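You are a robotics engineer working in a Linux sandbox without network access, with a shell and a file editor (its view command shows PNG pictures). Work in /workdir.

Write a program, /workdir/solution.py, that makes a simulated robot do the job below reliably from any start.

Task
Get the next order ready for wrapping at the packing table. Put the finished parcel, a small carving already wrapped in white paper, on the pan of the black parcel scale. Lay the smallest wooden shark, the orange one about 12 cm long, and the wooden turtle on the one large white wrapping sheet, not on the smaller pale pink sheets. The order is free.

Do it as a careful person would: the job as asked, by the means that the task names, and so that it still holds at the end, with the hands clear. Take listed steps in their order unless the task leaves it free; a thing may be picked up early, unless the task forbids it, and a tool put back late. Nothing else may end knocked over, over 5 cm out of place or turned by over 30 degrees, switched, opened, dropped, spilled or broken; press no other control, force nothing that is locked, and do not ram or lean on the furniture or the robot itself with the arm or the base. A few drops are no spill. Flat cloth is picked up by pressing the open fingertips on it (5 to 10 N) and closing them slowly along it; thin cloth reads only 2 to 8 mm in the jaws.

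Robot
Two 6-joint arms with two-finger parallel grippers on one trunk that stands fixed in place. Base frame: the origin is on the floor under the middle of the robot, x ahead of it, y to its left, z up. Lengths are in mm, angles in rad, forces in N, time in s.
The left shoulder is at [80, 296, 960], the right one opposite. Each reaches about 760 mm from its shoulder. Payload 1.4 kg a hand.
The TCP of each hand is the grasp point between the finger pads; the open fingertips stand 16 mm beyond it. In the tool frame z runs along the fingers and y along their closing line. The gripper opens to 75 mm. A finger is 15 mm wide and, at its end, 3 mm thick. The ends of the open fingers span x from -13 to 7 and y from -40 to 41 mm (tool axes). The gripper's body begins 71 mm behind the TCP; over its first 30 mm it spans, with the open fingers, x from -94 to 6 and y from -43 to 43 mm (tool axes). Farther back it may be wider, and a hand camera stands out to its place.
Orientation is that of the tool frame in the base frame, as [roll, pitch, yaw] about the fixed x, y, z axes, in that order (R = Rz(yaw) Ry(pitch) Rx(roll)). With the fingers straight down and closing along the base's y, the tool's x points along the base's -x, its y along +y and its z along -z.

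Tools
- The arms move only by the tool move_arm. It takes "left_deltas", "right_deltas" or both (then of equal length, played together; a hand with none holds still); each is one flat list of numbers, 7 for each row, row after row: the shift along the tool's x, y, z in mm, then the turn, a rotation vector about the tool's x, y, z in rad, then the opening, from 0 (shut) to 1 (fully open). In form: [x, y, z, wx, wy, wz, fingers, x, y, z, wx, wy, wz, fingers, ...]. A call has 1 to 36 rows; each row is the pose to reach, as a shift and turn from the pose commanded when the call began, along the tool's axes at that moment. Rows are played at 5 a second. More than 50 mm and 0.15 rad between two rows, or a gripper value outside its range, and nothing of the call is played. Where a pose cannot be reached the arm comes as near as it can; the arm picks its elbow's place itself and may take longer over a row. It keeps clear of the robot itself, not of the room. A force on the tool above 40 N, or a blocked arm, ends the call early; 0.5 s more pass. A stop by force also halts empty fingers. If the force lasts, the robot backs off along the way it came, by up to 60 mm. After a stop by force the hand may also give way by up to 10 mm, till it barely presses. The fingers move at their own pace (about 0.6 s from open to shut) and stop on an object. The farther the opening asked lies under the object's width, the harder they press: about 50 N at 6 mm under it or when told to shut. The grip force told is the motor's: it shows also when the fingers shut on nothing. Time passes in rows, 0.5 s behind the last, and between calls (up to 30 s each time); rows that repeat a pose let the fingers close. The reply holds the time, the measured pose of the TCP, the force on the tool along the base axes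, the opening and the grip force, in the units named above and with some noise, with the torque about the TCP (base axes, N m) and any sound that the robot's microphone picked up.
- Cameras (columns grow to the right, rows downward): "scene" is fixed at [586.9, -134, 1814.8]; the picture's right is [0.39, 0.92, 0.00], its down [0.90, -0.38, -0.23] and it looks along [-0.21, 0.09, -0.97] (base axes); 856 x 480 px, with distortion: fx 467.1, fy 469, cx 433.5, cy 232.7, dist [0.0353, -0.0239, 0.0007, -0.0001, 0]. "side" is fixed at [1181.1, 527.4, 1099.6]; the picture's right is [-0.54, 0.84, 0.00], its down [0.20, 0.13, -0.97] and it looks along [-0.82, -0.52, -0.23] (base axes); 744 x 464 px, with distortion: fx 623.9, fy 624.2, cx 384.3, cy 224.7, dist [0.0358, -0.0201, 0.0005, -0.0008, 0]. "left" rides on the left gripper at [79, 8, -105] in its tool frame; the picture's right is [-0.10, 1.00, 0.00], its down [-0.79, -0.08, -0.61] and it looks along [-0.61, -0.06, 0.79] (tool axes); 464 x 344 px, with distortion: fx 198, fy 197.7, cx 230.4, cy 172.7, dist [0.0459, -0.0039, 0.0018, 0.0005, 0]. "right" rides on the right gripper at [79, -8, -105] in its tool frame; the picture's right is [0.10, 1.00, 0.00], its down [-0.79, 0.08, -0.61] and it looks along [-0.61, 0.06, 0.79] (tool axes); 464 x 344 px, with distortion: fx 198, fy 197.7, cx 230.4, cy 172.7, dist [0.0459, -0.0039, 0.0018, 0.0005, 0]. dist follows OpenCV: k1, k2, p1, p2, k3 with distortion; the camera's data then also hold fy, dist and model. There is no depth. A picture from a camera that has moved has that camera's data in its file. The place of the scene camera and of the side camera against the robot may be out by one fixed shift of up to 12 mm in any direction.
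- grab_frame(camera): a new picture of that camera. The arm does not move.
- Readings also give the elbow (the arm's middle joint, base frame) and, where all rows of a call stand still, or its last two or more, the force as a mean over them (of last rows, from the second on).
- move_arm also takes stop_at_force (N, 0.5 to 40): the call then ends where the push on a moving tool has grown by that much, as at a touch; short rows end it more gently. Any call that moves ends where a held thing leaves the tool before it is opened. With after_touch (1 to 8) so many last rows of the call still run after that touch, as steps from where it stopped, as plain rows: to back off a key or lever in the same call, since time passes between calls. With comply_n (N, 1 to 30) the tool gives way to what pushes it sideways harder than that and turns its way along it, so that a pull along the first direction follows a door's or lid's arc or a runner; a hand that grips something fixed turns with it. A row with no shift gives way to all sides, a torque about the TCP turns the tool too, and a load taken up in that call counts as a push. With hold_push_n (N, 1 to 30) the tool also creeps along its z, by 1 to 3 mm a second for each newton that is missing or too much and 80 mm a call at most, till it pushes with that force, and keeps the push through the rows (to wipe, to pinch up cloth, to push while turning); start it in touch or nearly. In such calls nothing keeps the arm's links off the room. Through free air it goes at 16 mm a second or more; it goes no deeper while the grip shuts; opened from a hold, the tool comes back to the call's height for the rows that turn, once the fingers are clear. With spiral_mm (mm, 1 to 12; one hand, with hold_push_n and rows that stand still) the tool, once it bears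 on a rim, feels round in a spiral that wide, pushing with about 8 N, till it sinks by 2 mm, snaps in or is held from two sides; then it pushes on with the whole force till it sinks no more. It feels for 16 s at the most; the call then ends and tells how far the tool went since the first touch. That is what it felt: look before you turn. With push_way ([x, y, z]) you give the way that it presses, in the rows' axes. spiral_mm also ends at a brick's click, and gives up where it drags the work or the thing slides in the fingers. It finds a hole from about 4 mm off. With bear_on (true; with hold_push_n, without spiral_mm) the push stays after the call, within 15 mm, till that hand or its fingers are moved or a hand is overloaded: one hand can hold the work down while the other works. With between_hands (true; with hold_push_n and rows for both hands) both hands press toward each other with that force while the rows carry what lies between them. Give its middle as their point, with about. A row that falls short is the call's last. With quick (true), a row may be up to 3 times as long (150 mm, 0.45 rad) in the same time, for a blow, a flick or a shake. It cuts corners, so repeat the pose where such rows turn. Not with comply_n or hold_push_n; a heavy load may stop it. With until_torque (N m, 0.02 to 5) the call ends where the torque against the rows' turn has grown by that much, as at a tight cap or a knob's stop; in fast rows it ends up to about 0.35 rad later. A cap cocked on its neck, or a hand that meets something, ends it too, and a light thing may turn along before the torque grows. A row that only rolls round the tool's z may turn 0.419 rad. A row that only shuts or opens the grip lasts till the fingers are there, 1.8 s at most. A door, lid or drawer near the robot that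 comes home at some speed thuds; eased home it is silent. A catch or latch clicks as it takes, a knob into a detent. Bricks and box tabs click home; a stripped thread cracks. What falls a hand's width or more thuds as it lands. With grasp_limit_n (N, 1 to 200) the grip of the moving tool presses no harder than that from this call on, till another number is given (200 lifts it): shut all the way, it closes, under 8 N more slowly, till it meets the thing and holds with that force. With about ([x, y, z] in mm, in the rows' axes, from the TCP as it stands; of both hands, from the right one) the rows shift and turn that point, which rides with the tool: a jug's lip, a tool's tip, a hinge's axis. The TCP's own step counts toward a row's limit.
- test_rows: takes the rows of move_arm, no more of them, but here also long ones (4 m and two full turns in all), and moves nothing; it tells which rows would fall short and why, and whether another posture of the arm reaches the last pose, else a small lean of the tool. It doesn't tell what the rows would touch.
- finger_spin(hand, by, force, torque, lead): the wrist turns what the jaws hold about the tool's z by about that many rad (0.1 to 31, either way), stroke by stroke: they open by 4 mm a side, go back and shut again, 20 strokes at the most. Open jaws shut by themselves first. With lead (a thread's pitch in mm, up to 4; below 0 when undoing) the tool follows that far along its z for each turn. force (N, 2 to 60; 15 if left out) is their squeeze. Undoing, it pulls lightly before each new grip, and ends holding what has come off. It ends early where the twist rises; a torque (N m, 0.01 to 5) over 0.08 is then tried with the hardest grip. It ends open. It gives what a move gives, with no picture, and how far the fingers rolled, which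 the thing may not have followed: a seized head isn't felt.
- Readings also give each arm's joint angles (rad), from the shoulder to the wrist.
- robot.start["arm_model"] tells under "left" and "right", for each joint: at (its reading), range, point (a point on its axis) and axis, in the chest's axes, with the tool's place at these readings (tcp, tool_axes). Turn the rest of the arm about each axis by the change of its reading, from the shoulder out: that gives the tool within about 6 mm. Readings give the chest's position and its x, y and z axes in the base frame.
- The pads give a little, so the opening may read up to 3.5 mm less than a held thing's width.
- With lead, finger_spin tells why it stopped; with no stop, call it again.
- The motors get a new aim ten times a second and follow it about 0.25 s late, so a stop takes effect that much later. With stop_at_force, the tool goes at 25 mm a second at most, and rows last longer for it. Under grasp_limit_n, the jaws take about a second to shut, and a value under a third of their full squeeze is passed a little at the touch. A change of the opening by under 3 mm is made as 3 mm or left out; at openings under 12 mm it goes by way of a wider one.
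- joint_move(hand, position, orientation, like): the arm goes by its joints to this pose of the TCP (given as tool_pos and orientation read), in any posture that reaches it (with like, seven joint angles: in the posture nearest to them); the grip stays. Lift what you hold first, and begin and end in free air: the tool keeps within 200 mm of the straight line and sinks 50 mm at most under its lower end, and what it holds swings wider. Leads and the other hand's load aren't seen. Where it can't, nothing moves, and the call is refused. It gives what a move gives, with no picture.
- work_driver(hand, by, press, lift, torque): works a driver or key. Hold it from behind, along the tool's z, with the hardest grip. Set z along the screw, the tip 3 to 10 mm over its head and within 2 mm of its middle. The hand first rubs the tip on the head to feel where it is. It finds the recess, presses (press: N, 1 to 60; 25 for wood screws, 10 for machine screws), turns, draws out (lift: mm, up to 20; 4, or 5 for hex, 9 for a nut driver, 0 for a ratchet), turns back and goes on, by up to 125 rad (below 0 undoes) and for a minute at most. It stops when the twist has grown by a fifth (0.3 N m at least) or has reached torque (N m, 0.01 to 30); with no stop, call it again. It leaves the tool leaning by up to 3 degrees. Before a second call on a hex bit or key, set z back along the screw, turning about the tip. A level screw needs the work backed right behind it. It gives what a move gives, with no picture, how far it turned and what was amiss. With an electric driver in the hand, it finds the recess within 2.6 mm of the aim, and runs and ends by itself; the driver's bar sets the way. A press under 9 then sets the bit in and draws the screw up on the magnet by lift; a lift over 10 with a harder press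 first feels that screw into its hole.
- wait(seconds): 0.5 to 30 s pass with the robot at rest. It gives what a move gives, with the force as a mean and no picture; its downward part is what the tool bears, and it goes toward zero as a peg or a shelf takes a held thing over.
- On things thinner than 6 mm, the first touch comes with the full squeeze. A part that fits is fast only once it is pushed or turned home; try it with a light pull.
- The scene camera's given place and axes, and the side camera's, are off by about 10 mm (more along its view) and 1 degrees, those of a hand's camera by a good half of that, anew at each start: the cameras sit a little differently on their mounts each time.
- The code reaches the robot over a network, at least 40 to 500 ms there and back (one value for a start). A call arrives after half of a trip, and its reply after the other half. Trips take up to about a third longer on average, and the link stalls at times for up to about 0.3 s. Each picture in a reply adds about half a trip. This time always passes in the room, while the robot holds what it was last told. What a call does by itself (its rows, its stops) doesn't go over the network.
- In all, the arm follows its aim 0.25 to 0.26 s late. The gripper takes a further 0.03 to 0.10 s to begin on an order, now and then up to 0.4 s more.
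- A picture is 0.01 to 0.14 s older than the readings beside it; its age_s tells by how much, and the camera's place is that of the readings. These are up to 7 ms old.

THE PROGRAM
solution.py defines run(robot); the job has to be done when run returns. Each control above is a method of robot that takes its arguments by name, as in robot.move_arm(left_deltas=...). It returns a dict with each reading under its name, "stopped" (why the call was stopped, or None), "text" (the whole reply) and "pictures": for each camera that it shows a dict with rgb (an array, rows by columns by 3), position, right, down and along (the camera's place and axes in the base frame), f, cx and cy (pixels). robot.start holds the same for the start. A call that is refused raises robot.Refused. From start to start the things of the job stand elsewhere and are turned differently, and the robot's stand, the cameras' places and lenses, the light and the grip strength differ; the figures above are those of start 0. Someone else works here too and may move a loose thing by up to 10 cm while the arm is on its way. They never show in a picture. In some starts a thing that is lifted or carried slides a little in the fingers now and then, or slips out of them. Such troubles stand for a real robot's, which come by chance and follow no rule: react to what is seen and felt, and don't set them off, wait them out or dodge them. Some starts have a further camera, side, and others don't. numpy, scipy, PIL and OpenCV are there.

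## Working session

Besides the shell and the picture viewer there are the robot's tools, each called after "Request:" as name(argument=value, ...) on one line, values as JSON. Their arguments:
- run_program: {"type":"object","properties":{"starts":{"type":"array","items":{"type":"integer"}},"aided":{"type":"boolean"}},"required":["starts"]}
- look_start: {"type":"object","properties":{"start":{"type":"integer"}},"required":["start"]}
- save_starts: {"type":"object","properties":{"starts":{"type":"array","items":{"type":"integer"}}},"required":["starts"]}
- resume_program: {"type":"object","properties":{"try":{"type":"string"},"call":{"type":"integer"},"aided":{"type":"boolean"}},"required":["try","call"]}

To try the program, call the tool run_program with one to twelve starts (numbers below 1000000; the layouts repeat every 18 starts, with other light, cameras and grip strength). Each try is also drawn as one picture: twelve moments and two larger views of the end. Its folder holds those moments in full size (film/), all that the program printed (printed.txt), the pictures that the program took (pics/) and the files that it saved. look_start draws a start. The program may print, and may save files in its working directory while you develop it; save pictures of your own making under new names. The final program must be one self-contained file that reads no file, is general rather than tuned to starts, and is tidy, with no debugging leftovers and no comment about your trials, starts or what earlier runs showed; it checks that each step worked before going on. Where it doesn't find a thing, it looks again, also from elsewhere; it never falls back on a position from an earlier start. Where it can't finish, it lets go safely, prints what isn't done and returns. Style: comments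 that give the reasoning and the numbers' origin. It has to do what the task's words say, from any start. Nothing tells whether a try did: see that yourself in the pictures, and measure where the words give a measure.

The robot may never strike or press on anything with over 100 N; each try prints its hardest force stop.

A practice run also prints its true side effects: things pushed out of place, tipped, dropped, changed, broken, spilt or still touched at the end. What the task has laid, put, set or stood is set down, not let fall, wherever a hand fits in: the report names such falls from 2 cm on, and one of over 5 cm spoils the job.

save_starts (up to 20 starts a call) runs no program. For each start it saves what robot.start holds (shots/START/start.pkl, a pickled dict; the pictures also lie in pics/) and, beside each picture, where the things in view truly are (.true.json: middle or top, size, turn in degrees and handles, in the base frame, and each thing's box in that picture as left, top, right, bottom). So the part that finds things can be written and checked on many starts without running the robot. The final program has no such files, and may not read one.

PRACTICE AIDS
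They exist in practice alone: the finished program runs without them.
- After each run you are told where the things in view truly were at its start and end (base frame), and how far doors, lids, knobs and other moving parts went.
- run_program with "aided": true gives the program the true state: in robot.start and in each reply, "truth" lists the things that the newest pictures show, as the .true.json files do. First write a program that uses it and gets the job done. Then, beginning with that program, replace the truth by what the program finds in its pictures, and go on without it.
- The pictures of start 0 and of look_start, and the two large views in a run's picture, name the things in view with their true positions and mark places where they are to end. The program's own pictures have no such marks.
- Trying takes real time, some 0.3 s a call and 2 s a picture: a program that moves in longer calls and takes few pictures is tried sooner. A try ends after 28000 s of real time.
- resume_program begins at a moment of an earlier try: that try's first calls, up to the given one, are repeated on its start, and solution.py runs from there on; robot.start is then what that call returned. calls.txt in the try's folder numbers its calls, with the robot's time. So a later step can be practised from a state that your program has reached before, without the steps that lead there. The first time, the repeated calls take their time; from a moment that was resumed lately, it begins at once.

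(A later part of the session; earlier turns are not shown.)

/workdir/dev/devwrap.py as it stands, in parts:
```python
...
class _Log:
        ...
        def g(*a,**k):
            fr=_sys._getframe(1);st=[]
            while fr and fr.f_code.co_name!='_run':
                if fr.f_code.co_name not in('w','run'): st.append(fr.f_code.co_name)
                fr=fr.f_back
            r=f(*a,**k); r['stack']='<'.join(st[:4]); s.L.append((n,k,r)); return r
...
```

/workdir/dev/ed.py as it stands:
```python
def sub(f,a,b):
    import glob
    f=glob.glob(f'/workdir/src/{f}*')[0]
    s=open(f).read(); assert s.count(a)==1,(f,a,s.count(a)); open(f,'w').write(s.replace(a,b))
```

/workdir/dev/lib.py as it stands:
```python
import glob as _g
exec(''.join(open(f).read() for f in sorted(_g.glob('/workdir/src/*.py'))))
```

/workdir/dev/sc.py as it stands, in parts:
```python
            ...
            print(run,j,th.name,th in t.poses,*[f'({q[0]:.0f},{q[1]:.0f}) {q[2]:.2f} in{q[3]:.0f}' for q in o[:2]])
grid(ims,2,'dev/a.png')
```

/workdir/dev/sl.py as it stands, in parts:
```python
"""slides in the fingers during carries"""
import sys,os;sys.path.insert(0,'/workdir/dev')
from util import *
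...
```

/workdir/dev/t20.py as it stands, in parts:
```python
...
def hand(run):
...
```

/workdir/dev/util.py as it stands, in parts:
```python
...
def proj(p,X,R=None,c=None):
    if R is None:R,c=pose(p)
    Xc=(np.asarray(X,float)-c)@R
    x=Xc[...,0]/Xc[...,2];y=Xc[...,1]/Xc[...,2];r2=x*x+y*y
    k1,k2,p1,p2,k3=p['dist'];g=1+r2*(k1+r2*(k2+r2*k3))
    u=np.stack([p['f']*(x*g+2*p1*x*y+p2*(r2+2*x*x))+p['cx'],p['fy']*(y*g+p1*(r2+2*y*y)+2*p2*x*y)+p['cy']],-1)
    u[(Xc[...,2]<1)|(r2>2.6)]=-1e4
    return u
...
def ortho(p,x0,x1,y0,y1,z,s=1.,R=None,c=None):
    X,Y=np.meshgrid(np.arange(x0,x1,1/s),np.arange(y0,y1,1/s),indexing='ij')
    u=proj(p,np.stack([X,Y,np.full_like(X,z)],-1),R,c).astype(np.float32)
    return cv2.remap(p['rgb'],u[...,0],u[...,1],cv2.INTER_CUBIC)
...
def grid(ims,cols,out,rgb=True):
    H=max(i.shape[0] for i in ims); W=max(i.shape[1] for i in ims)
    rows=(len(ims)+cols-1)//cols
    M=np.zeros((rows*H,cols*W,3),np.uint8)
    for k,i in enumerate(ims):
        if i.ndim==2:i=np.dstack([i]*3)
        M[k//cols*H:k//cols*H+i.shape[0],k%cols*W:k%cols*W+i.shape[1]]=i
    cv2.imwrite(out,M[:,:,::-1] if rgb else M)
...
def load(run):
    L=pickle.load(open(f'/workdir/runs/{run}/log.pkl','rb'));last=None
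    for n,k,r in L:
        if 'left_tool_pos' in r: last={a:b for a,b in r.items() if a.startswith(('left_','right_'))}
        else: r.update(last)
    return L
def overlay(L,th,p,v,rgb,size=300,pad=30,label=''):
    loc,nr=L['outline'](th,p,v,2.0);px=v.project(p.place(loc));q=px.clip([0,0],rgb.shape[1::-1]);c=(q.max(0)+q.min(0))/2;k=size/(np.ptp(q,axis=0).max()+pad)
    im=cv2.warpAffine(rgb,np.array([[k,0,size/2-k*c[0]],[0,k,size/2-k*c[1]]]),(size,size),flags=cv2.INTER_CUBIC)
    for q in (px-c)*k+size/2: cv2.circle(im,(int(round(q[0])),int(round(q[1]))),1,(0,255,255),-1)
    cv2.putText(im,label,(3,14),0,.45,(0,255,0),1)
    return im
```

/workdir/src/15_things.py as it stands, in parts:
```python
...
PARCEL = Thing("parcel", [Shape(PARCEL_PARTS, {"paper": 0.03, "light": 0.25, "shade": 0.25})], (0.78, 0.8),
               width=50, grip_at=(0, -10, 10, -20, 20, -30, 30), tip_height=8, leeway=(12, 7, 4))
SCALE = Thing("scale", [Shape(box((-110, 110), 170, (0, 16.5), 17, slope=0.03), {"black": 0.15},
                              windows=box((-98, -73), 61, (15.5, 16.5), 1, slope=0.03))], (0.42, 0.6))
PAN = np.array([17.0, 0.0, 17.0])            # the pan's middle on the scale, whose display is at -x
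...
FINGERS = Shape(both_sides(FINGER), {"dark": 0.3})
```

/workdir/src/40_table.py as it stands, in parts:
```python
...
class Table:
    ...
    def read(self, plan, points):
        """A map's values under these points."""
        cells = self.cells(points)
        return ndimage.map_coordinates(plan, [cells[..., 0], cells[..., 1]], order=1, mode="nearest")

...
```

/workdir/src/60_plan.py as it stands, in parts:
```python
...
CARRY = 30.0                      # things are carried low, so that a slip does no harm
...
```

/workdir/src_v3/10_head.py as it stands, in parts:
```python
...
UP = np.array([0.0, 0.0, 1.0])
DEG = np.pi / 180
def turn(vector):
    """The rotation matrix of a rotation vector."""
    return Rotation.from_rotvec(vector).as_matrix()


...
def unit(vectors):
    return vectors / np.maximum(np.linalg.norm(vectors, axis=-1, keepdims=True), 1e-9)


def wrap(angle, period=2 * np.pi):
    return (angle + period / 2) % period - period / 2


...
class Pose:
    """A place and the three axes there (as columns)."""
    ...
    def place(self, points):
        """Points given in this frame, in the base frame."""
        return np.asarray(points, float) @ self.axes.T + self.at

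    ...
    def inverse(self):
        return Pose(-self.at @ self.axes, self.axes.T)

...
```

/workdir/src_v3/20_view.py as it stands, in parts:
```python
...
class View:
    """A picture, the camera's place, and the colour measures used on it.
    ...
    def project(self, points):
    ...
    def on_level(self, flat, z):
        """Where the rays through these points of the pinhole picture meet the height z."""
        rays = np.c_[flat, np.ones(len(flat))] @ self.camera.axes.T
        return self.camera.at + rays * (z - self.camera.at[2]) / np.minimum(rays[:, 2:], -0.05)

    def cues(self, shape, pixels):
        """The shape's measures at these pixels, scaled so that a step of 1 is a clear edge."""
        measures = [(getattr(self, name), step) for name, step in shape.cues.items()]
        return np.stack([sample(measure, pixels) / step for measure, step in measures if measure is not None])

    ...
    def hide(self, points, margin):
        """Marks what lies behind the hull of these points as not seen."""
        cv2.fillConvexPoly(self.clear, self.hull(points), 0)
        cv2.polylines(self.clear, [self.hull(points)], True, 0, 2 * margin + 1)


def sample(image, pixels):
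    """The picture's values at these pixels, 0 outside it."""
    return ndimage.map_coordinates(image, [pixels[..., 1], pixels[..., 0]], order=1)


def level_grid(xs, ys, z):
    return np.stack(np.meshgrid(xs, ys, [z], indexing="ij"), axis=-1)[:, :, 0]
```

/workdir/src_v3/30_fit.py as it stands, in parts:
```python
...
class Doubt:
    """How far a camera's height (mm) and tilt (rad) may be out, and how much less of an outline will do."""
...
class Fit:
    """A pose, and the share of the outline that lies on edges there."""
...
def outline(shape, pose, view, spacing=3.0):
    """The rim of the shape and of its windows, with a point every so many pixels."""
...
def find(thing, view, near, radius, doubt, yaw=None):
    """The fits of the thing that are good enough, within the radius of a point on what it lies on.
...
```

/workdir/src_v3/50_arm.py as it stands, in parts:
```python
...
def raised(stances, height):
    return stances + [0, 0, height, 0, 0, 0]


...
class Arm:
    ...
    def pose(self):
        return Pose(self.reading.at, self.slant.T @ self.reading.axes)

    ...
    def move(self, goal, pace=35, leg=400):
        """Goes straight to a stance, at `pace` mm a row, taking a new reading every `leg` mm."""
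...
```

```bash
cd /workdir && export OMP_NUM_THREADS=1 OPENBLAS_NUM_THREADS=1; cat > /tmp/e.py <<'E'
import sys;sys.path.insert(0,'/workdir/dev')
from ed import sub
sub('70','''        low, but = (CARRY + 6, (thing, SCALE)) if thing is PARCEL else (CARRY, (thing,))      # the scale is 20 mm high
''','''        low, but = (CARRY + PAN[2], (thing, SCALE)) if thing is PARCEL else (CARRY, (thing,))
''')
sub('70','''        arm.move(raised(goal, 10), pace=10)
        return goal[2]''','''        return goal[2]''')
sub('60','''CARRY = 30.0                      # things are carried low, so that a slip does no harm
''','''CARRY = 29.0                      # low, so that a slip does no harm, yet clear if it slides 2 cm in the fingers
''')
E
python /tmp/e.py; cat > dev/wl.py <<'E'
import sys;sys.path.insert(0,'/workdir/dev')
from util import *
def white():
    W=[]
    for f in sorted(glob.glob('/workdir/runs/*/white.pkl')):
        n=f.split('/')[-2].replace('_start','_')
        for i,c in enumerate(pickle.load(open(f,'rb'))): c['name']=f'{n}w{i}';W.append(c)
    return W
E
cat > /tmp/v.py <<'E'
import sys;sys.path.insert(0,'/workdir/dev')
from wl import *
W=white();ims=[]
for c in W:
    if c['kind']=='scene':
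        x,y=c['truth']['centre'][:2];im=ortho(c['pic'],x-110,x+110,y-110,y+110,766,1.3);cv2.putText(im,c['name'],(3,14),0,.45,(255,0,0),1);ims.append(im)
print(len(W),len(ims));grid(ims,6,'dev/a.png')
ims=[]
for c in W:
    if c['kind']=='hover':
        u=proj(c['pic'],np.array([c['truth']['centre']]))[0]
        im=cv2.warpAffine(c['pic']['rgb'],np.array([[1.2,0,110-1.2*u[0]],[0,1.2,110-1.2*u[1]]]),(220,220));cv2.putText(im,c['name'],(3,14),0,.45,(255,0,0),1);ims.append(im)
print(len(ims));grid(ims[1::2][:40],8,'dev/b.png')
E
python /tmp/v.py
```

```text
112 18
58
```

View /workdir/dev/a.png

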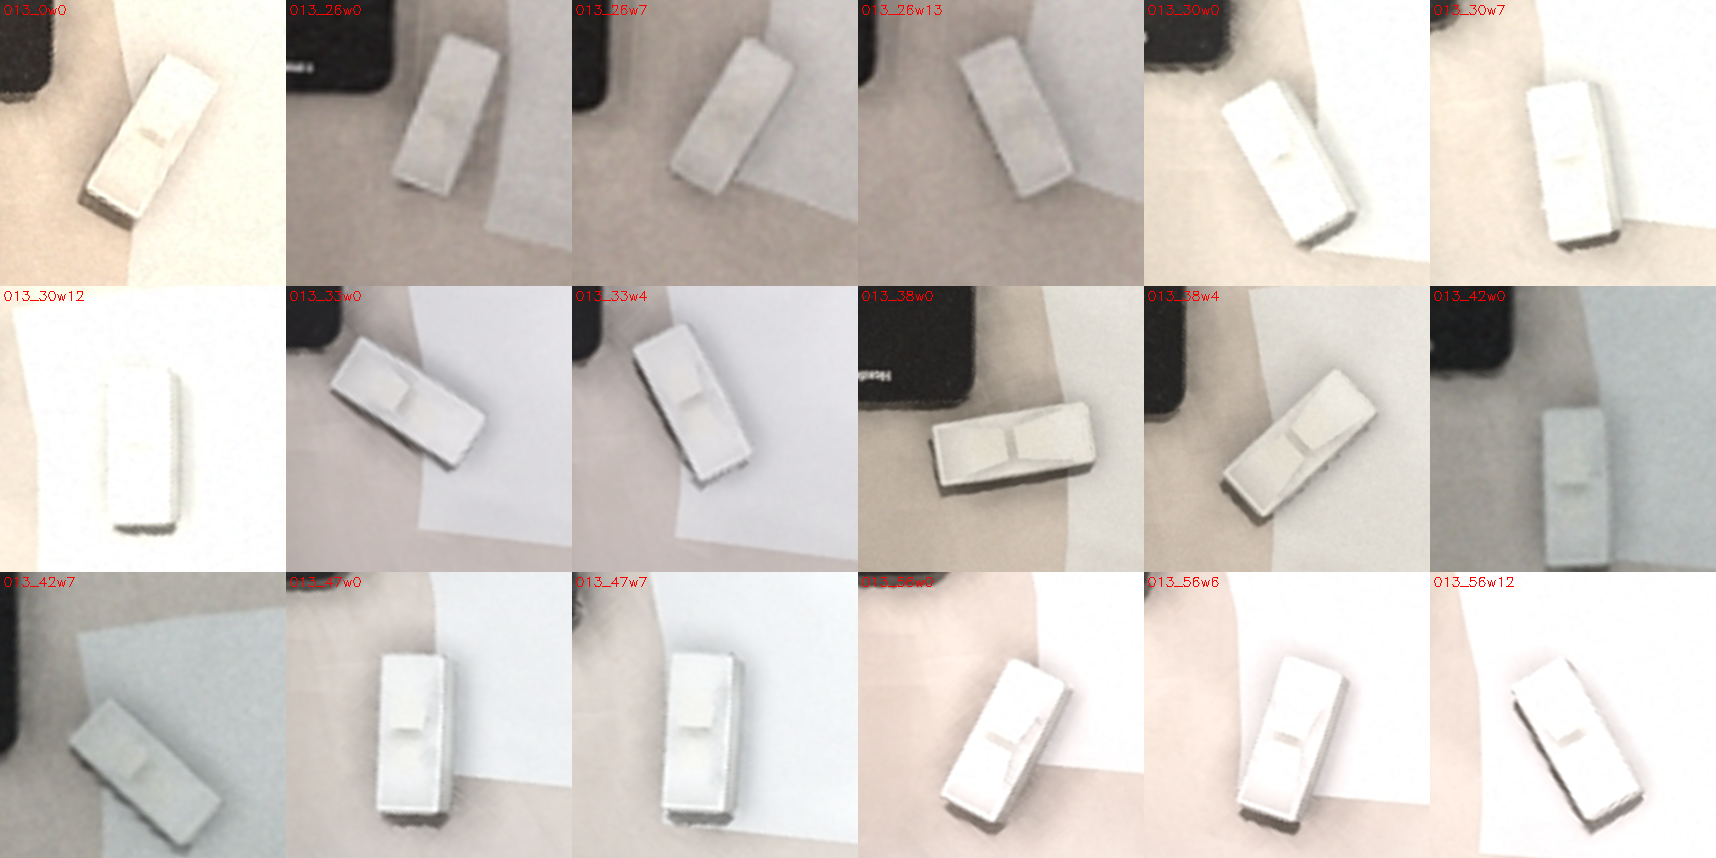

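View /workdir/dev/b.png

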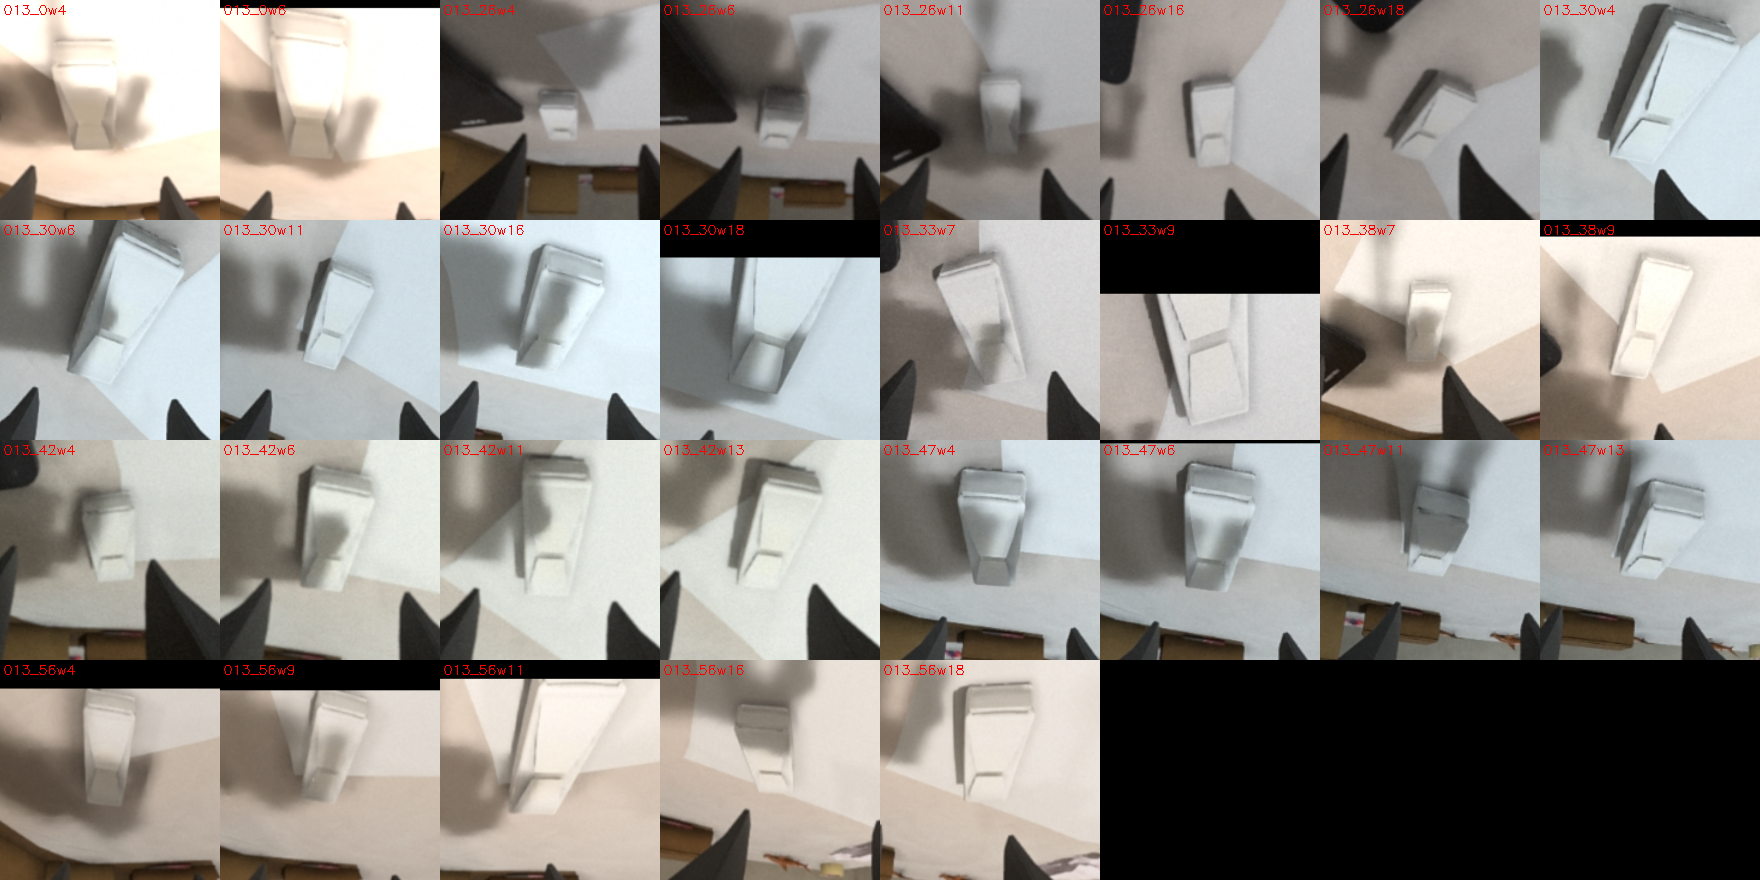

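```bash
cd /workdir && export OMP_NUM_THREADS=1 OPENBLAS_NUM_THREADS=1; python dev/mkset.py; cat dev/hv.py; cat dev/hm.py
```

```text
888 292
"""hv.py thing [code] : shares in logged hand views; true = near the run's fit, false = elsewhere"""
import sys;sys.path.insert(0,'/workdir/dev')
from util import *
import lib
from lib import *
from multiprocessing import Pool
TH={t.name:t for t in (SHARK,TURTLE,PARCEL,SCALE)}
H=[h for h in pickle.load(open('/workdir/dev/hand.pkl','rb')) if h['thing']==sys.argv[1] and not h['name'].startswith('007_start2#1')]
for c in sys.argv[2:]: exec(c,lib.__dict__)
def view_of(h):
    v=lib.View(h['pic'],close=True);v.clear[2*len(v.clear)//3:]=0;v.camera=Pose(*h['camera']);tool=v.camera@Pose(*h['eye']).inverse()
    for part in FINGERS.parts: v.hide(tool.place(part[:,:3]-[0,np.sign(part[0,1])*(75-h['width'])/2,0]),3)
    return v
def one(h):
    v=view_of(h);th=TH[h['thing']];e=Pose(*h['expected']);tr=np.array(h['truth']['centre'][:2])
    d=TRACK_DOUBT if h['tracking'] else AIM_DOUBT;d=Doubt(d.height,d.tilt,1)
    F=lib.find(th,v,e.at,15 if h['tracking'] else 50,d,e.yaw)
    if h['tracking']: F=[f for f in F if np.linalg.norm(f.pose.at-e.at)<15]
    nf=max([f.share for f in F if np.linalg.norm(f.pose.at[:2]-tr)>=28],default=0)
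    if not h['tracking']: F+=lib.find(th,v,e.at,150,Doubt(12,.05,1))
    near=[f for f in F if np.linalg.norm(f.pose.at[:2]-tr)<28];far=[f for f in F if np.linalg.norm(f.pose.at[:2]-tr)>=40]
    t=max(near,default=Fit(0,e));f=max(far,default=Fit(0,e))
    return h['name'],h['tracking'],t.share,f.share,t.pose.at-h['best'][0],h['share'],(t.pose.at,t.pose.axes),(f.pose.at,f.pose.axes),nf
if __name__=='__main__':
    with Pool(2) as p: R=p.map(one,H)
    pickle.dump(R,open('/workdir/dev/hv.pkl','wb'))
    for tr in (False,True):
        r=[x for x in R if x[1]==tr]
        if not r: continue
        print('tracking' if tr else 'aim',len(r),'mean %.3f (was %.3f)'%(np.mean([x[2] for x in r]),np.mean([x[5] for x in r])),'low',*[f'{x[0][1:3]}_{x[0][9:]}:{x[2]:.2f}({x[5]:.2f})' for x in sorted(r,key=lambda x:x[2])[:9]])
        print('   false',*[f'{x[0][1:3]}_{x[0][9:]}:{x[3]:.2f}/{x[2]:.2f}' for x in sorted(r,key=lambda x:-x[3])[:6]])
        print('   narrow false',*[f'{x[0][1:3]}_{x[0][9:]}:{x[8]:.2f}/{x[2]:.2f}' for x in sorted(r,key=lambda x:-x[8])[:5]],'| margin',np.sort([x[2]-x[3] for x in r if x[2]>0])[:6])
        print('   shift',*[f'{x[0][1:3]}_{x[0][9:]}:{np.round(x[4]).astype(int)}' for x in sorted([x for x in r if x[5]>.45 and x[2]>0],key=lambda x:-np.linalg.norm(x[4]))[:5]])
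"""hm.py name... : picture with the best true fit, paper and light measures"""
import sys;sys.path.insert(0,'/workdir/dev')
names=sys.argv[1:];sys.argv[1:]=['parcel']
from hv import *
H={h['name'].replace('_start','_'):h for h in H}
ims=[[],[],[]]
for n in names:
    h=H[n];v=view_of(h);r=one(h);p=Pose(*r[6]);sh=PARCEL.shapes[0]
    loc,nr=outline(sh,p,v);px=v.project(p.place(loc));miss,cl=edges_near(sh,v,px,nr,2.5)
    c=(px.max(0)+px.min(0))/2;k=300/(np.ptp(px,axis=0).max()+30)
    W=lambda im:cv2.warpAffine(im,np.array([[k,0,150-k*c[0]],[0,k,150-k*c[1]]]),(300,300),flags=cv2.INTER_CUBIC)
    rgb=h['pic']['rgb'];a=W(rgb);a=(a*(230/np.percentile(a,99))).clip(0,255).astype(np.uint8)
    for q,w in zip((px-c)*k+150,cl*(abs(miss)<1.5)): cv2.circle(a,(int(q[0]),int(q[1])),1,(int(255*(1-w)),int(255*w),0),-1)
    cv2.putText(a,f'{n} {r[2]:.2f}',(3,14),0,.45,(0,255,255),1);ims[0].append(a)
    P=W(v.paper.astype(np.float32));ims[1].append(((P-np.median(P))*1200+128).clip(0,255).astype(np.uint8))
    P=W(v.light);ims[2].append(((P-np.median(P))*150+128).clip(0,255).astype(np.uint8))
grid(sum(ims,[]),len(ims[0]),'dev/a.png')
```

```bash
cd /workdir && export OMP_NUM_THREADS=1 OPENBLAS_NUM_THREADS=1; cat > dev/pv.py <<'E'
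"""pv.py kinds [code] : parcel in hand views, plain (P) and white on white (W)"""
import sys,time;sys.path.insert(0,'/workdir/dev')
from wl import *
import lib
from lib import *
from multiprocessing import Pool
def cases():
    C=[]
    for h in pickle.load(open('/workdir/dev/hand.pkl','rb')):
        if h['thing']!='parcel' or h['name'].startswith('007_start2#1'): continue
        t=h['truth'];w=t['centre'][1]>-215 and t['centre'][2]<775
        if np.linalg.norm(h['expected'][0][:2]-t['centre'][:2])>(25 if h['tracking'] else 130): continue
        C.append(dict(h,name=h['name'].replace('_start','_')[1:],kind=('track' if h['tracking'] else 'aim')+'PW'[w]))
    for c in white():
        if c['kind']=='scene': continue
        R=np.random.default_rng(len(C));t=c['truth']
        C.append(dict(c,name=c['name'][1:],kind='aimW' if c['kind']=='hover' else 'look',tracking=False,
             expected=(np.r_[t['centre'][:2]+R.uniform(-20,20,2),750],turn(np.radians(t['yaw']+R.uniform(-5,5))*UP))))
    return C
def view_of(h):
    v=lib.View(h['pic'],close=True);v.camera=Pose(*h['camera'])
    if 'clear' in h: v.clear=h['clear'].astype(np.float32);return v
    v.clear[2*len(v.clear)//3:]=0;tool=v.camera@Pose(*h['eye']).inverse()
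    for part in FINGERS.parts: v.hide(tool.place(part[:,:3]-[0,np.sign(part[0,1])*(75-h['width'])/2,0]),3)
    return v
def judge(F,t,e):
    d=lambda f:np.linalg.norm(f.pose.at[:2]-t['centre'][:2]);a=lambda f:abs(wrap(f.pose.yaw-np.radians(t['yaw']),np.pi))/DEG
    return max([f for f in F if d(f)<24 and a(f)<9],default=Fit(0,e)),max([f for f in F if d(f)>30 or a(f)>14],default=Fit(0,e))
def one(h):
    v=view_of(h);th=lib.PARCEL;e=Pose(*h['expected']);t=h['truth']
    if h['tracking']:
        F=[f for f in lib.find(th,v,e.at,15,Doubt(6,.02,1),e.yaw) if np.linalg.norm(f.pose.at-e.at)<15];G=[]
    else:
        F=lib.find(th,v,e.at,50,Doubt(12,.05,1),e.yaw);G=lib.find(th,v,e.at,150,Doubt(12,.05,1))
    return h['name'],h['kind'],*[(f.share,f.pose.at,f.pose.axes) for f in (*judge(F,t,e),*judge(G,t,e))],np.r_[t['centre'][:2],t['centre'][2]-16],np.linalg.norm(e.at[:2]-t['centre'][:2])
if __name__=='__main__':
    for c in sys.argv[2:]: exec(open(c).read() if c.endswith('.py') else c,lib.__dict__)
    C=[c for c in cases() if any(c['kind'].startswith(k) for k in sys.argv[1].split(','))];t0=time.time()
    with Pool(2) as p: R=p.map(one,C,chunksize=4)
    pickle.dump(R,open('/workdir/dev/pv.pkl','wb'));P=lambda a,q:np.round(np.percentile(a,q),2)
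    for k in sorted({r[1] for r in R}):
        r=[x for x in R if x[1]==k];S=np.array([[y[0] for y in x[2:6]] for x in r]);ok=np.array([x[7]<45 for x in r])
        err=np.array([x[2][1]-x[6] for x in r if x[2][0]>0])
        print(k,len(r),'narrow true',P(S[ok,0],[0,5,10,25,50]),'false',P(S[:,1],[50,90,100]),'lost',int((S[ok,1]>=S[ok,0]).sum()),'err',np.round(np.sqrt((err**2).mean(0)),1),'low',*[r[i][0] for i in np.argsort(S[:,0]+~ok)[:4]])
        if 'track' not in k: print('       wide true',P(S[:,2],[0,5,10,25,50]),'false',P(S[:,3],[50,90,98,100]),'missed',int((S[:,2]==0).sum()),'lost',int((S[:,3]>=S[:,2]).sum()),*[r[i][0] for i in np.argsort(-S[:,3])[:4]])
    print('%.0fs'%(time.time()-t0))
E
python dev/pv.py aim,track,look
```

```text
aimP 130 narrow true [0.66 0.83 0.84 0.87 0.92] false [0.   0.64 0.73] lost 0 err [5.1 3.3 6.9] low 11_24#89 12_29#76 12_32#93 11_24#95
       wide true [0.66 0.83 0.84 0.88 0.92] false [0.63 0.69 0.74 0.8 ] missed 0 lost 1 09_10#140 09_10#17 12_21#79 12_27#92
aimW 115 narrow true [0.39 0.46 0.52 0.58 0.69] false [0.38 0.55 0.86] lost 3 err [8.6 7.5 9.6] low 13_56w16 13_0w4 13_30w16 13_42w11
       wide true [0.   0.   0.46 0.55 0.67] false [0.55 0.74 0.76 0.88] missed 8 lost 34 13_26w4 13_38#109 11_23#109 13_26w11
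look 36 narrow true [0.   0.   0.18 0.51 0.58] false [0.43 0.61 0.7 ] lost 7 err [11.   6.7  8.4] low 13_0w1 13_26w1 13_26w8 13_42w1
       wide true [0.   0.   0.   0.   0.56] false [0.68 0.75 0.78 0.79] missed 12 lost 26 13_33w1 13_26w8 13_0w1 13_26w14
trackP 105 narrow true [0.34 0.63 0.76 0.86 0.9 ] false [0. 0. 0.] lost 0 err [5.  4.3 6.5] low 07_0#155 07_7#18 07_0#136 09_17#93
trackW 29 narrow true [0.41 0.54 0.73 0.78 0.82] false [0. 0. 0.] lost 0 err [3.9 5.9 6.6] low 13_56#76 13_56#126 13_33#63 13_38#57
111s
```

```bash
cd /workdir && export OMP_NUM_THREADS=1 OPENBLAS_NUM_THREADS=1; cat > dev/varA.py <<'E'
PAR=dict(t=0.008,k=1.3,s=1.0,gain=2.0,w=1.0,cut=0.0,n=5,soft=2.5)
def sharp_edges(view):
    if not hasattr(view,'_sharp'):
        def slope(im):
            gy,gx=np.gradient(im);return gx+1j*gy
        fine,soft=slope(view.light),slope(cv2.GaussianBlur(view.light,(0,0),PAR['soft']))
        f=np.tanh(np.maximum(np.abs(fine)-PAR['k']*np.abs(soft),0)/PAR['t'])*np.exp(2j*np.angle(fine))
        view._sharp=ndimage.gaussian_filter(f,PAR['s']).astype(np.complex64)
    return view._sharp
def edges_near(shape, view, pixels, normals, reach):
    offsets = np.arange(-reach - 1.5, reach + 1.6, 0.5)
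    spots=pixels[:, None] + offsets[:, None] * normals[:, None]
    profiles = view.cues(shape, spots)
    step = PAR['w']*(profiles[..., :-6] - profiles[..., 6:]).max(axis=0) if 'paper' in shape.cues else (profiles[..., :-6] - profiles[..., 6:]).max(axis=0)
    if 'paper' in shape.cues:
        n=normals[:,0]-1j*normals[:,1]
        f=sample(sharp_edges(view),spots[:,3:-3])*n[:,None]**2
        step=np.maximum(step,PAR['gain']*(f.real-PAR['cut']*np.abs(f)))
    offsets = offsets[3:-3]
    best = (np.tanh(step / 2) * np.exp(-0.5 * (offsets / reach) ** 2)).argmax(axis=1)
    around = np.maximum(step, 0) ** 3 * (np.abs(offsets - offsets[best, None]) <= 1.5) + 1e-12
    return (around @ offsets) / around.sum(axis=1), step[np.arange(len(best)), best].clip(0, 1)
def search(shape, view, near, radius, yaws, count):
    pitch, half = shape.radius / 20, 30
    level = near[2] + shape.height / 3
    dx, dy = (pitch * np.arange(-cells, cells + 1) for cells in (radius / pitch * np.ones(2)).astype(int) + half)
    pixels = view.project(level_grid(near[0] + dx, near[1] + dy, level))
    plans = ndimage.gaussian_filter(view.cues(shape, pixels), (0, 1, 1))
    slopes = np.stack(np.gradient(plans, axis=(1, 2)), axis=-1) * -3
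    seen = ndimage.minimum_filter(sample(view.clear, pixels), 5)
    outwards = np.float32(unit(slopes) * (np.tanh(np.linalg.norm(slopes, axis=-1)) * seen)[..., None])
    white='paper' in shape.cues
    if white:
        f=sample(ndimage.gaussian_filter(sharp_edges(view),1),pixels);g=np.sqrt(f)
        a,b=((d[...,0]*g.real+d[...,1]*g.imag) for d in np.gradient(pixels,axis=(0,1)))
        f=ndimage.gaussian_filter(np.abs(f)*np.exp(2j*np.arctan2(b,a)),1)
        f=np.exp(1j*np.angle(f))*np.tanh(PAR['n']*np.abs(f))*seen
        lines=np.float32(np.stack([f.real,f.imag],-1))
    scores = [];s2=[]
    for yaw in yaws:
        pose = Pose(near, turn(yaw * UP))
        points, normals = outline(shape, pose, view, pitch * view.focal[0] / np.linalg.norm(near - view.camera.at))
        flat = view.flat(pose.place(points))
        spots = view.on_level(flat, level)
        along = view.on_level(flat + 1e-3 * normals[:, ::-1] * [-1, 1], level) - spots
        cells = np.rint((spots - near)[:, :2] / pitch).clip(-half, half).astype(int) + half
        pattern = np.zeros((2 * half + 1, 2 * half + 1, 2), np.float32)
        u=unit(along[:, 1::-1] * [-1, 1])
        np.add.at(pattern, tuple(cells.T), u / len(cells))
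        scores.append(np.max([cv2.matchTemplate(outward, pattern, cv2.TM_CCORR) for outward in outwards], axis=0))
        if white:
            pattern[:]=0;np.add.at(pattern, tuple(cells.T), np.c_[u[:,0]**2-u[:,1]**2,2*u[:,0]*u[:,1]] / len(cells))
            s2.append(cv2.matchTemplate(lines, pattern, cv2.TM_CCORR))
    out=[]
    for sc in ((s2,) if PAR.get('only') else (scores,s2)) if white else (scores,):
        best_yaw, score = np.argmax(sc, axis=0), np.max(sc, axis=0)
        peaks = np.argwhere((score == ndimage.maximum_filter(score, 7)) & (score >= 0.6 * score.max()))
        peaks = peaks[np.argsort(-score[tuple(peaks.T)])[:(count+1)//2 if white and not PAR.get('only') else count]]
        out+=[Pose(near + [dx[i + half], dy[j + half], 0], turn(yaws[best_yaw[i, j]] * UP)) for i, j in peaks]
    return out
E
python dev/pv.py aimW,look dev/varA.py; python dev/pv.py aimW,look dev/varA.py "PAR.update(w=0,only=1,cut=.4,gain=3.5)"
```

```text
aimW 115 narrow true [0.5  0.73 0.76 0.83 0.88] false [0.42 0.64 0.86] lost 0 err [ 7.5  7.  10.2] low 13_0w5 13_0w3 13_56w15 13_0w4
       wide true [0.51 0.71 0.78 0.82 0.89] false [0.59 0.76 0.82 0.85] missed 0 lost 2 11_23#109 13_26w4 13_30w10 13_47#65
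look 36 narrow true [0.   0.51 0.57 0.67 0.77] false [0.45 0.62 0.7 ] lost 2 err [10.3  6.7  9.4] low 13_26w8 13_26w1 13_0w1 13_56w1
       wide true [0.   0.   0.   0.69 0.78] false [0.7  0.78 0.82 0.83] missed 6 lost 10 13_33w1 13_26w8 13_38w5 13_38w1
104s
aimW 115 narrow true [0.38 0.59 0.66 0.73 0.81] false [0.   0.46 0.77] lost 1 err [7.9 6.6 9.2] low 13_0w5 13_0w3 13_0#66 13_33w9
       wide true [0.   0.64 0.69 0.74 0.8 ] false [0.33 0.59 0.73 0.77] missed 2 lost 6 13_26w4 10_5#16 13_26w6 13_47#65
look 36 narrow true [0.   0.   0.22 0.6  0.68] false [0.   0.34 0.53] lost 4 err [9.4 6.3 9.1] low 13_26w14 13_26w8 13_47w1 13_56w1
       wide true [0.   0.   0.   0.59 0.69] false [0.5  0.56 0.6  0.62] missed 6 lost 8 13_30w14 13_38w1 13_42w1 13_38w5
42s
```

```bash
cd /workdir && export OMP_NUM_THREADS=1 OPENBLAS_NUM_THREADS=1; for v in "PARCEL.shapes[0].cues={'paper':.03};PAR.update(only=1,cut=.4,gain=3.5)" "PARCEL.shapes[0].cues={'paper':.03};PAR.update(only=1,cut=.5,gain=6,t=.006)" "PARCEL.shapes[0].cues={'paper':.03};PAR.update(only=1,cut=.3,gain=4,s=1.3,t=.005,k=1.2)"; do echo $v; python dev/pv.py aim,track dev/varA.py "$v"; done
cat > dev/pm.py <<'E'
"""pm.py name... : best true and best false fits of the last pv run"""
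import sys;sys.path.insert(0,'/workdir/dev')
from pv import *
C={c['name']:c for c in cases()};R={r[0]:r for r in pickle.load(open('/workdir/dev/pv.pkl','rb'))};ims=[[],[]]
for n in sys.argv[1:]:
    v=view_of(C[n]);r=R[n];rgb=C[n]['pic']['rgb'];rgb=(rgb*(240/np.percentile(rgb,99))).clip(0,255).astype(np.uint8)
    for row,f in zip(ims,(max(r[2],r[4],key=lambda f:f[0]),max(r[3],r[5],key=lambda f:f[0]))):
        row.append(overlay(globals(),PARCEL.shapes[0],Pose(*f[1:]),v,rgb,size=240,pad=50,label=f'{n} {f[0]:.2f} {np.round(f[1]-r[6]).astype(int)}'))
grid(sum(ims,[]),len(ims[0]),'dev/a.png')
E
python dev/pm.py '10_5#16' 13_26w4 13_26w6 '13_47#65' '11_23#109' 13_0w5 '13_0#66' 13_33w9
```

```text
PARCEL.shapes[0].cues={'paper':.03};PAR.update(only=1,cut=.4,gain=3.5)
aimP 130 narrow true [0.62 0.79 0.83 0.88 0.92] false [0.   0.52 0.69] lost 0 err [4.7 3.5 6.8] low 11_24#89 12_29#76 10_15#93 10_8#137
       wide true [0.61 0.8  0.84 0.88 0.92] false [0.   0.66 0.73 0.76] missed 0 lost 0 07_7#120 07_7#118 12_21#79 12_27#92
aimW 115 narrow true [0.43 0.69 0.73 0.8  0.86] false [0.   0.52 0.79] lost 0 err [7.2 6.4 9.2] low 13_0w3 13_0w5 13_56w15 13_33w9
       wide true [0.   0.68 0.73 0.81 0.85] false [0.   0.67 0.76 0.8 ] missed 2 lost 3 11_23#109 13_26w4 13_47#65 13_26w6
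trackP 105 narrow true [0.23 0.62 0.78 0.85 0.91] false [0. 0. 0.] lost 0 err [5.1 3.8 6.3] low 12_32#21 07_0#155 07_0#136 09_17#21
trackW 29 narrow true [0.41 0.62 0.71 0.81 0.85] false [0. 0. 0.] lost 0 err [4.  5.8 6.6] low 13_56#76 13_56#126 10_5#21 12_25#106
36s
PARCEL.shapes[0].cues={'paper':.03};PAR.update(only=1,cut=.5,gain=6,t=.006)
aimP 130 narrow true [0.64 0.8  0.83 0.88 0.92] false [0.   0.54 0.7 ] lost 0 err [4.9 3.4 6.7] low 11_24#89 12_29#76 10_15#95 10_8#75
       wide true [0.64 0.81 0.83 0.88 0.92] false [0.   0.69 0.74 0.8 ] missed 0 lost 0 07_7#120 12_27#92 07_7#118 09_10#17
aimW 115 narrow true [0.49 0.67 0.74 0.82 0.86] false [0.   0.53 0.82] lost 0 err [7.3 6.5 9.1] low 13_0w3 13_0w5 13_33w9 13_47w13
       wide true [0.   0.68 0.75 0.81 0.87] false [0.39 0.69 0.78 0.82] missed 2 lost 3 13_26w4 11_23#109 13_47#65 13_26w3
trackP 105 narrow true [0.22 0.69 0.8  0.85 0.91] false [0. 0. 0.] lost 0 err [5.  3.8 6.3] low 07_0#155 07_0#136 09_17#93 08_0#85
trackW 29 narrow true [0.62 0.76 0.8  0.82 0.86] false [0. 0. 0.] lost 0 err [4.  5.9 6.6] low 13_56#126 12_25#106 13_38#57 13_42#78
36s
PARCEL.shapes[0].cues={'paper':.03};PAR.update(only=1,cut=.3,gain=4,s=1.3,t=.005,k=1.2)
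aimP 130 narrow true [0.65 0.81 0.84 0.9  0.93] false [0.   0.59 0.76] lost 0 err [5.1 3.2 6.9] low 11_24#89 12_29#76 10_15#93 10_8#137
       wide true [0.65 0.81 0.84 0.89 0.93] false [0.56 0.7  0.75 0.79] missed 0 lost 1 07_7#120 12_29#76 07_7#118 09_10#15
aimW 115 narrow true [0.49 0.71 0.76 0.83 0.88] false [0.   0.53 0.82] lost 0 err [7.4 6.4 8.8] low 13_0w5 13_0w3 13_33w9 13_56w15
       wide true [0.   0.72 0.77 0.84 0.88] false [0.44 0.67 0.78 0.82] missed 2 lost 3 13_26w4 13_26w6 13_47#65 11_23#109
trackP 105 narrow true [0.21 0.63 0.79 0.86 0.91] false [0. 0. 0.] lost 0 err [4.9 3.8 6.2] low 07_0#155 09_17#21 07_0#136 09_17#93
trackW 29 narrow true [0.42 0.68 0.8  0.83 0.87] false [0. 0. 0.] lost 0 err [4.1 5.9 6.5] low 13_56#76 13_56#126 12_25#106 11_23#21
36s
```

View /workdir/dev/a.png

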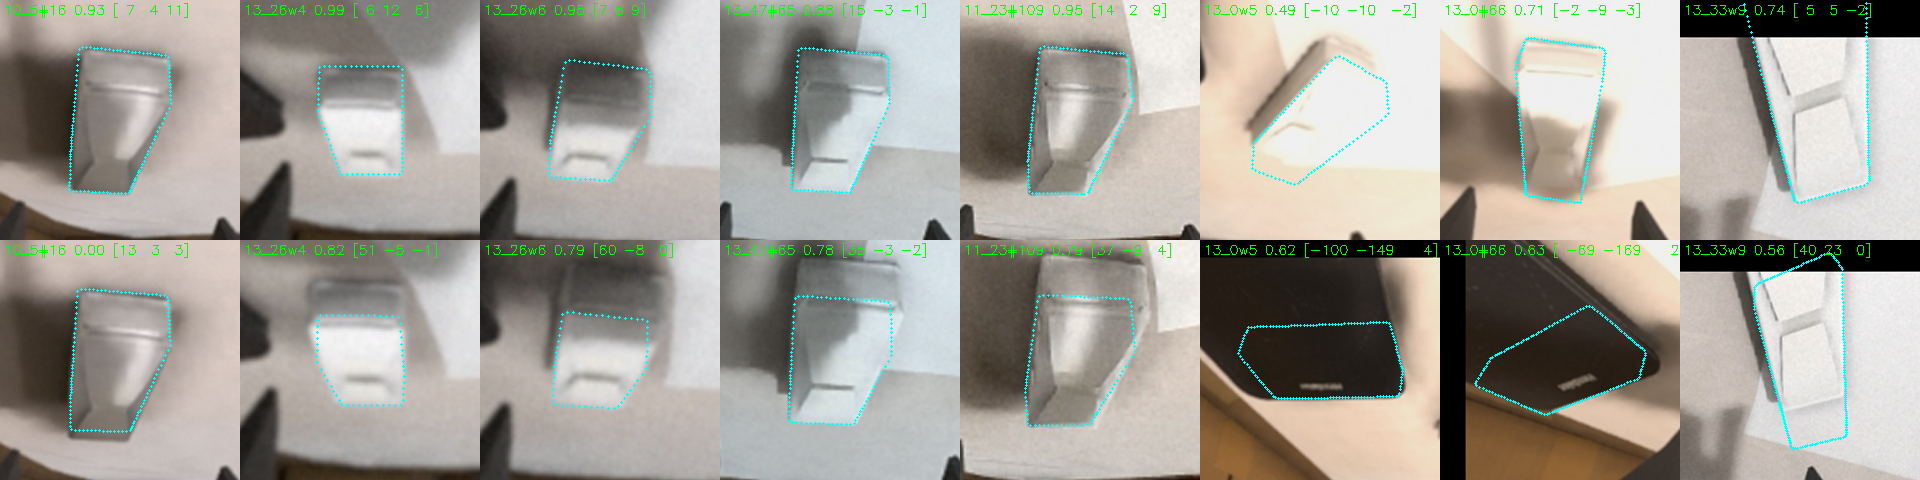

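```bash
cd /workdir && export OMP_NUM_THREADS=1 OPENBLAS_NUM_THREADS=1; python - <<'E'
s=open('/workdir/dev/varA.py').read()
s=s.replace("        view._sharp=","        if PAR.get('black'): f=f*np.interp(ndimage.minimum_filter(view.light,5),PAR['black'],[0,1])\n        view._sharp=")
open('/workdir/dev/varA.py','w').write(s)
E
B="PARCEL.shapes[0].cues={'paper':.03};PAR.update(only=1,cut=.4,gain=5,s=1.2,t=.006,k=1.25)"
for v in "pass" "PARCEL.shapes[0].windows=box((-59,59),48,(27,28),3)" "PARCEL.shapes[0].windows=box((-58,58),47,(26,27),3);PAR.update(black=[-1.8,-1.4])" "PAR.update(black=[-1.8,-1.4])"; do echo $v; python dev/pv.py aim,track dev/varA.py "$B" "$v"; done
```

```text
pass
aimP 130 narrow true [0.64 0.82 0.84 0.89 0.92] false [0.   0.59 0.71] lost 0 err [5.1 3.2 6.7] low 11_24#89 12_29#76 10_8#137 10_8#75
       wide true [0.64 0.8  0.83 0.89 0.93] false [0.5  0.69 0.75 0.8 ] missed 0 lost 1 07_7#120 12_27#92 07_7#118 12_29#76
aimW 115 narrow true [0.49 0.69 0.76 0.83 0.87] false [0.   0.53 0.82] lost 0 err [7.1 6.6 9. ] low 13_0w5 13_33w9 13_0w3 13_56w15
       wide true [0.   0.71 0.75 0.83 0.88] false [0.43 0.69 0.78 0.83] missed 2 lost 3 11_23#109 13_26w4 13_26w6 13_47#65
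trackP 105 narrow true [0.21 0.67 0.8  0.86 0.91] false [0. 0. 0.] lost 0 err [4.9 3.8 6.1] low 07_0#155 09_17#21 07_0#136 09_17#93
trackW 29 narrow true [0.42 0.68 0.79 0.82 0.86] false [0. 0. 0.] lost 0 err [4.1 5.9 6.6] low 13_56#76 13_56#126 12_25#106 11_23#21
36s
PARCEL.shapes[0].windows=box((-59,59),48,(27,28),3)
aimP 130 narrow true [0.66 0.75 0.78 0.85 0.89] false [0.   0.54 0.71] lost 0 err [5.4 3.  6.8] low 12_29#76 11_24#89 11_8#14 13_26#14
       wide true [0.66 0.74 0.76 0.85 0.89] false [0.   0.61 0.69 0.73] missed 0 lost 1 07_7#120 07_7#118 12_27#92 12_27#94
aimW 115 narrow true [0.   0.68 0.74 0.81 0.86] false [0.   0.43 0.71] lost 4 err [5.1 5.9 9.2] low 13_0w3 13_47w13 13_33w9 13_0w5
       wide true [0.   0.72 0.75 0.82 0.87] false [0.   0.61 0.68 0.72] missed 2 lost 3 13_26w4 12_25#100 13_26w6 13_47#61
trackP 105 narrow true [0.03 0.6  0.67 0.77 0.84] false [0. 0. 0.] lost 0 err [5.4 4.  6.5] low 07_0#155 07_0#136 09_17#21 09_17#93
trackW 29 narrow true [0.44 0.67 0.72 0.78 0.81] false [0. 0. 0.] lost 0 err [4.6 5.9 6.8] low 13_56#126 13_38#57 12_25#106 13_56#76
38s
PARCEL.shapes[0].windows=box((-58,58),47,(26,27),3);PAR.update(black=[-1.8,-1.4])
aimP 130 narrow true [0.6  0.74 0.75 0.82 0.86] false [0.   0.54 0.64] lost 0 err [4.9 3.  5.9] low 11_24#89 12_29#76 07_2#95 13_26#14
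       wide true [0.   0.71 0.75 0.81 0.86] false [0.   0.6  0.65 0.73] missed 2 lost 2 13_26#18 10_15#95 13_33#16 10_8#146
aimW 115 narrow true [0.   0.72 0.76 0.81 0.87] false [0.   0.4  0.72] lost 3 err [4.7 5.8 8.5] low 13_0w3 13_47w13 13_0w5 13_0w4
       wide true [0.4  0.73 0.76 0.82 0.87] false [0.   0.51 0.65 0.72] missed 0 lost 1 13_26w4 13_26w6 11_23#109 13_47#65
trackP 105 narrow true [0.22 0.6  0.69 0.74 0.81] false [0. 0. 0.] lost 0 err [4.7 3.7 6.1] low 07_0#155 07_0#136 09_14#21 12_27#96
trackW 29 narrow true [0.59 0.71 0.75 0.78 0.81] false [0. 0. 0.] lost 0 err [3.4 5.5 6.5] low 13_38#57 12_25#106 10_5#21 13_26#110
38s
PAR.update(black=[-1.8,-1.4])
aimP 130 narrow true [0.62 0.81 0.83 0.89 0.92] false [0.   0.6  0.71] lost 0 err [5.1 3.3 6.8] low 11_24#89 12_29#76 10_8#137 10_8#75
       wide true [0.   0.76 0.81 0.89 0.92] false [0.51 0.65 0.71 0.73] missed 2 lost 3 12_20#77 12_29#78 13_47#14 12_29#174
aimW 115 narrow true [0.49 0.69 0.76 0.83 0.87] false [0.   0.53 0.82] lost 0 err [7.1 6.6 9. ] low 13_0w5 13_33w9 13_0w3 13_56w15
       wide true [0.   0.71 0.75 0.83 0.87] false [0.   0.57 0.78 0.83] missed 2 lost 2 11_23#109 13_26w4 13_26w6 13_47#65
trackP 105 narrow true [0.25 0.61 0.75 0.84 0.91] false [0. 0. 0.] lost 0 err [5.5 3.9 6.5] low 07_0#155 09_17#21 07_0#117 09_17#93
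trackW 29 narrow true [0.42 0.68 0.8  0.82 0.86] false [0. 0. 0.] lost 0 err [4.1 5.9 6.6] low 13_56#76 13_56#126 12_25#106 11_23#114
38s
```

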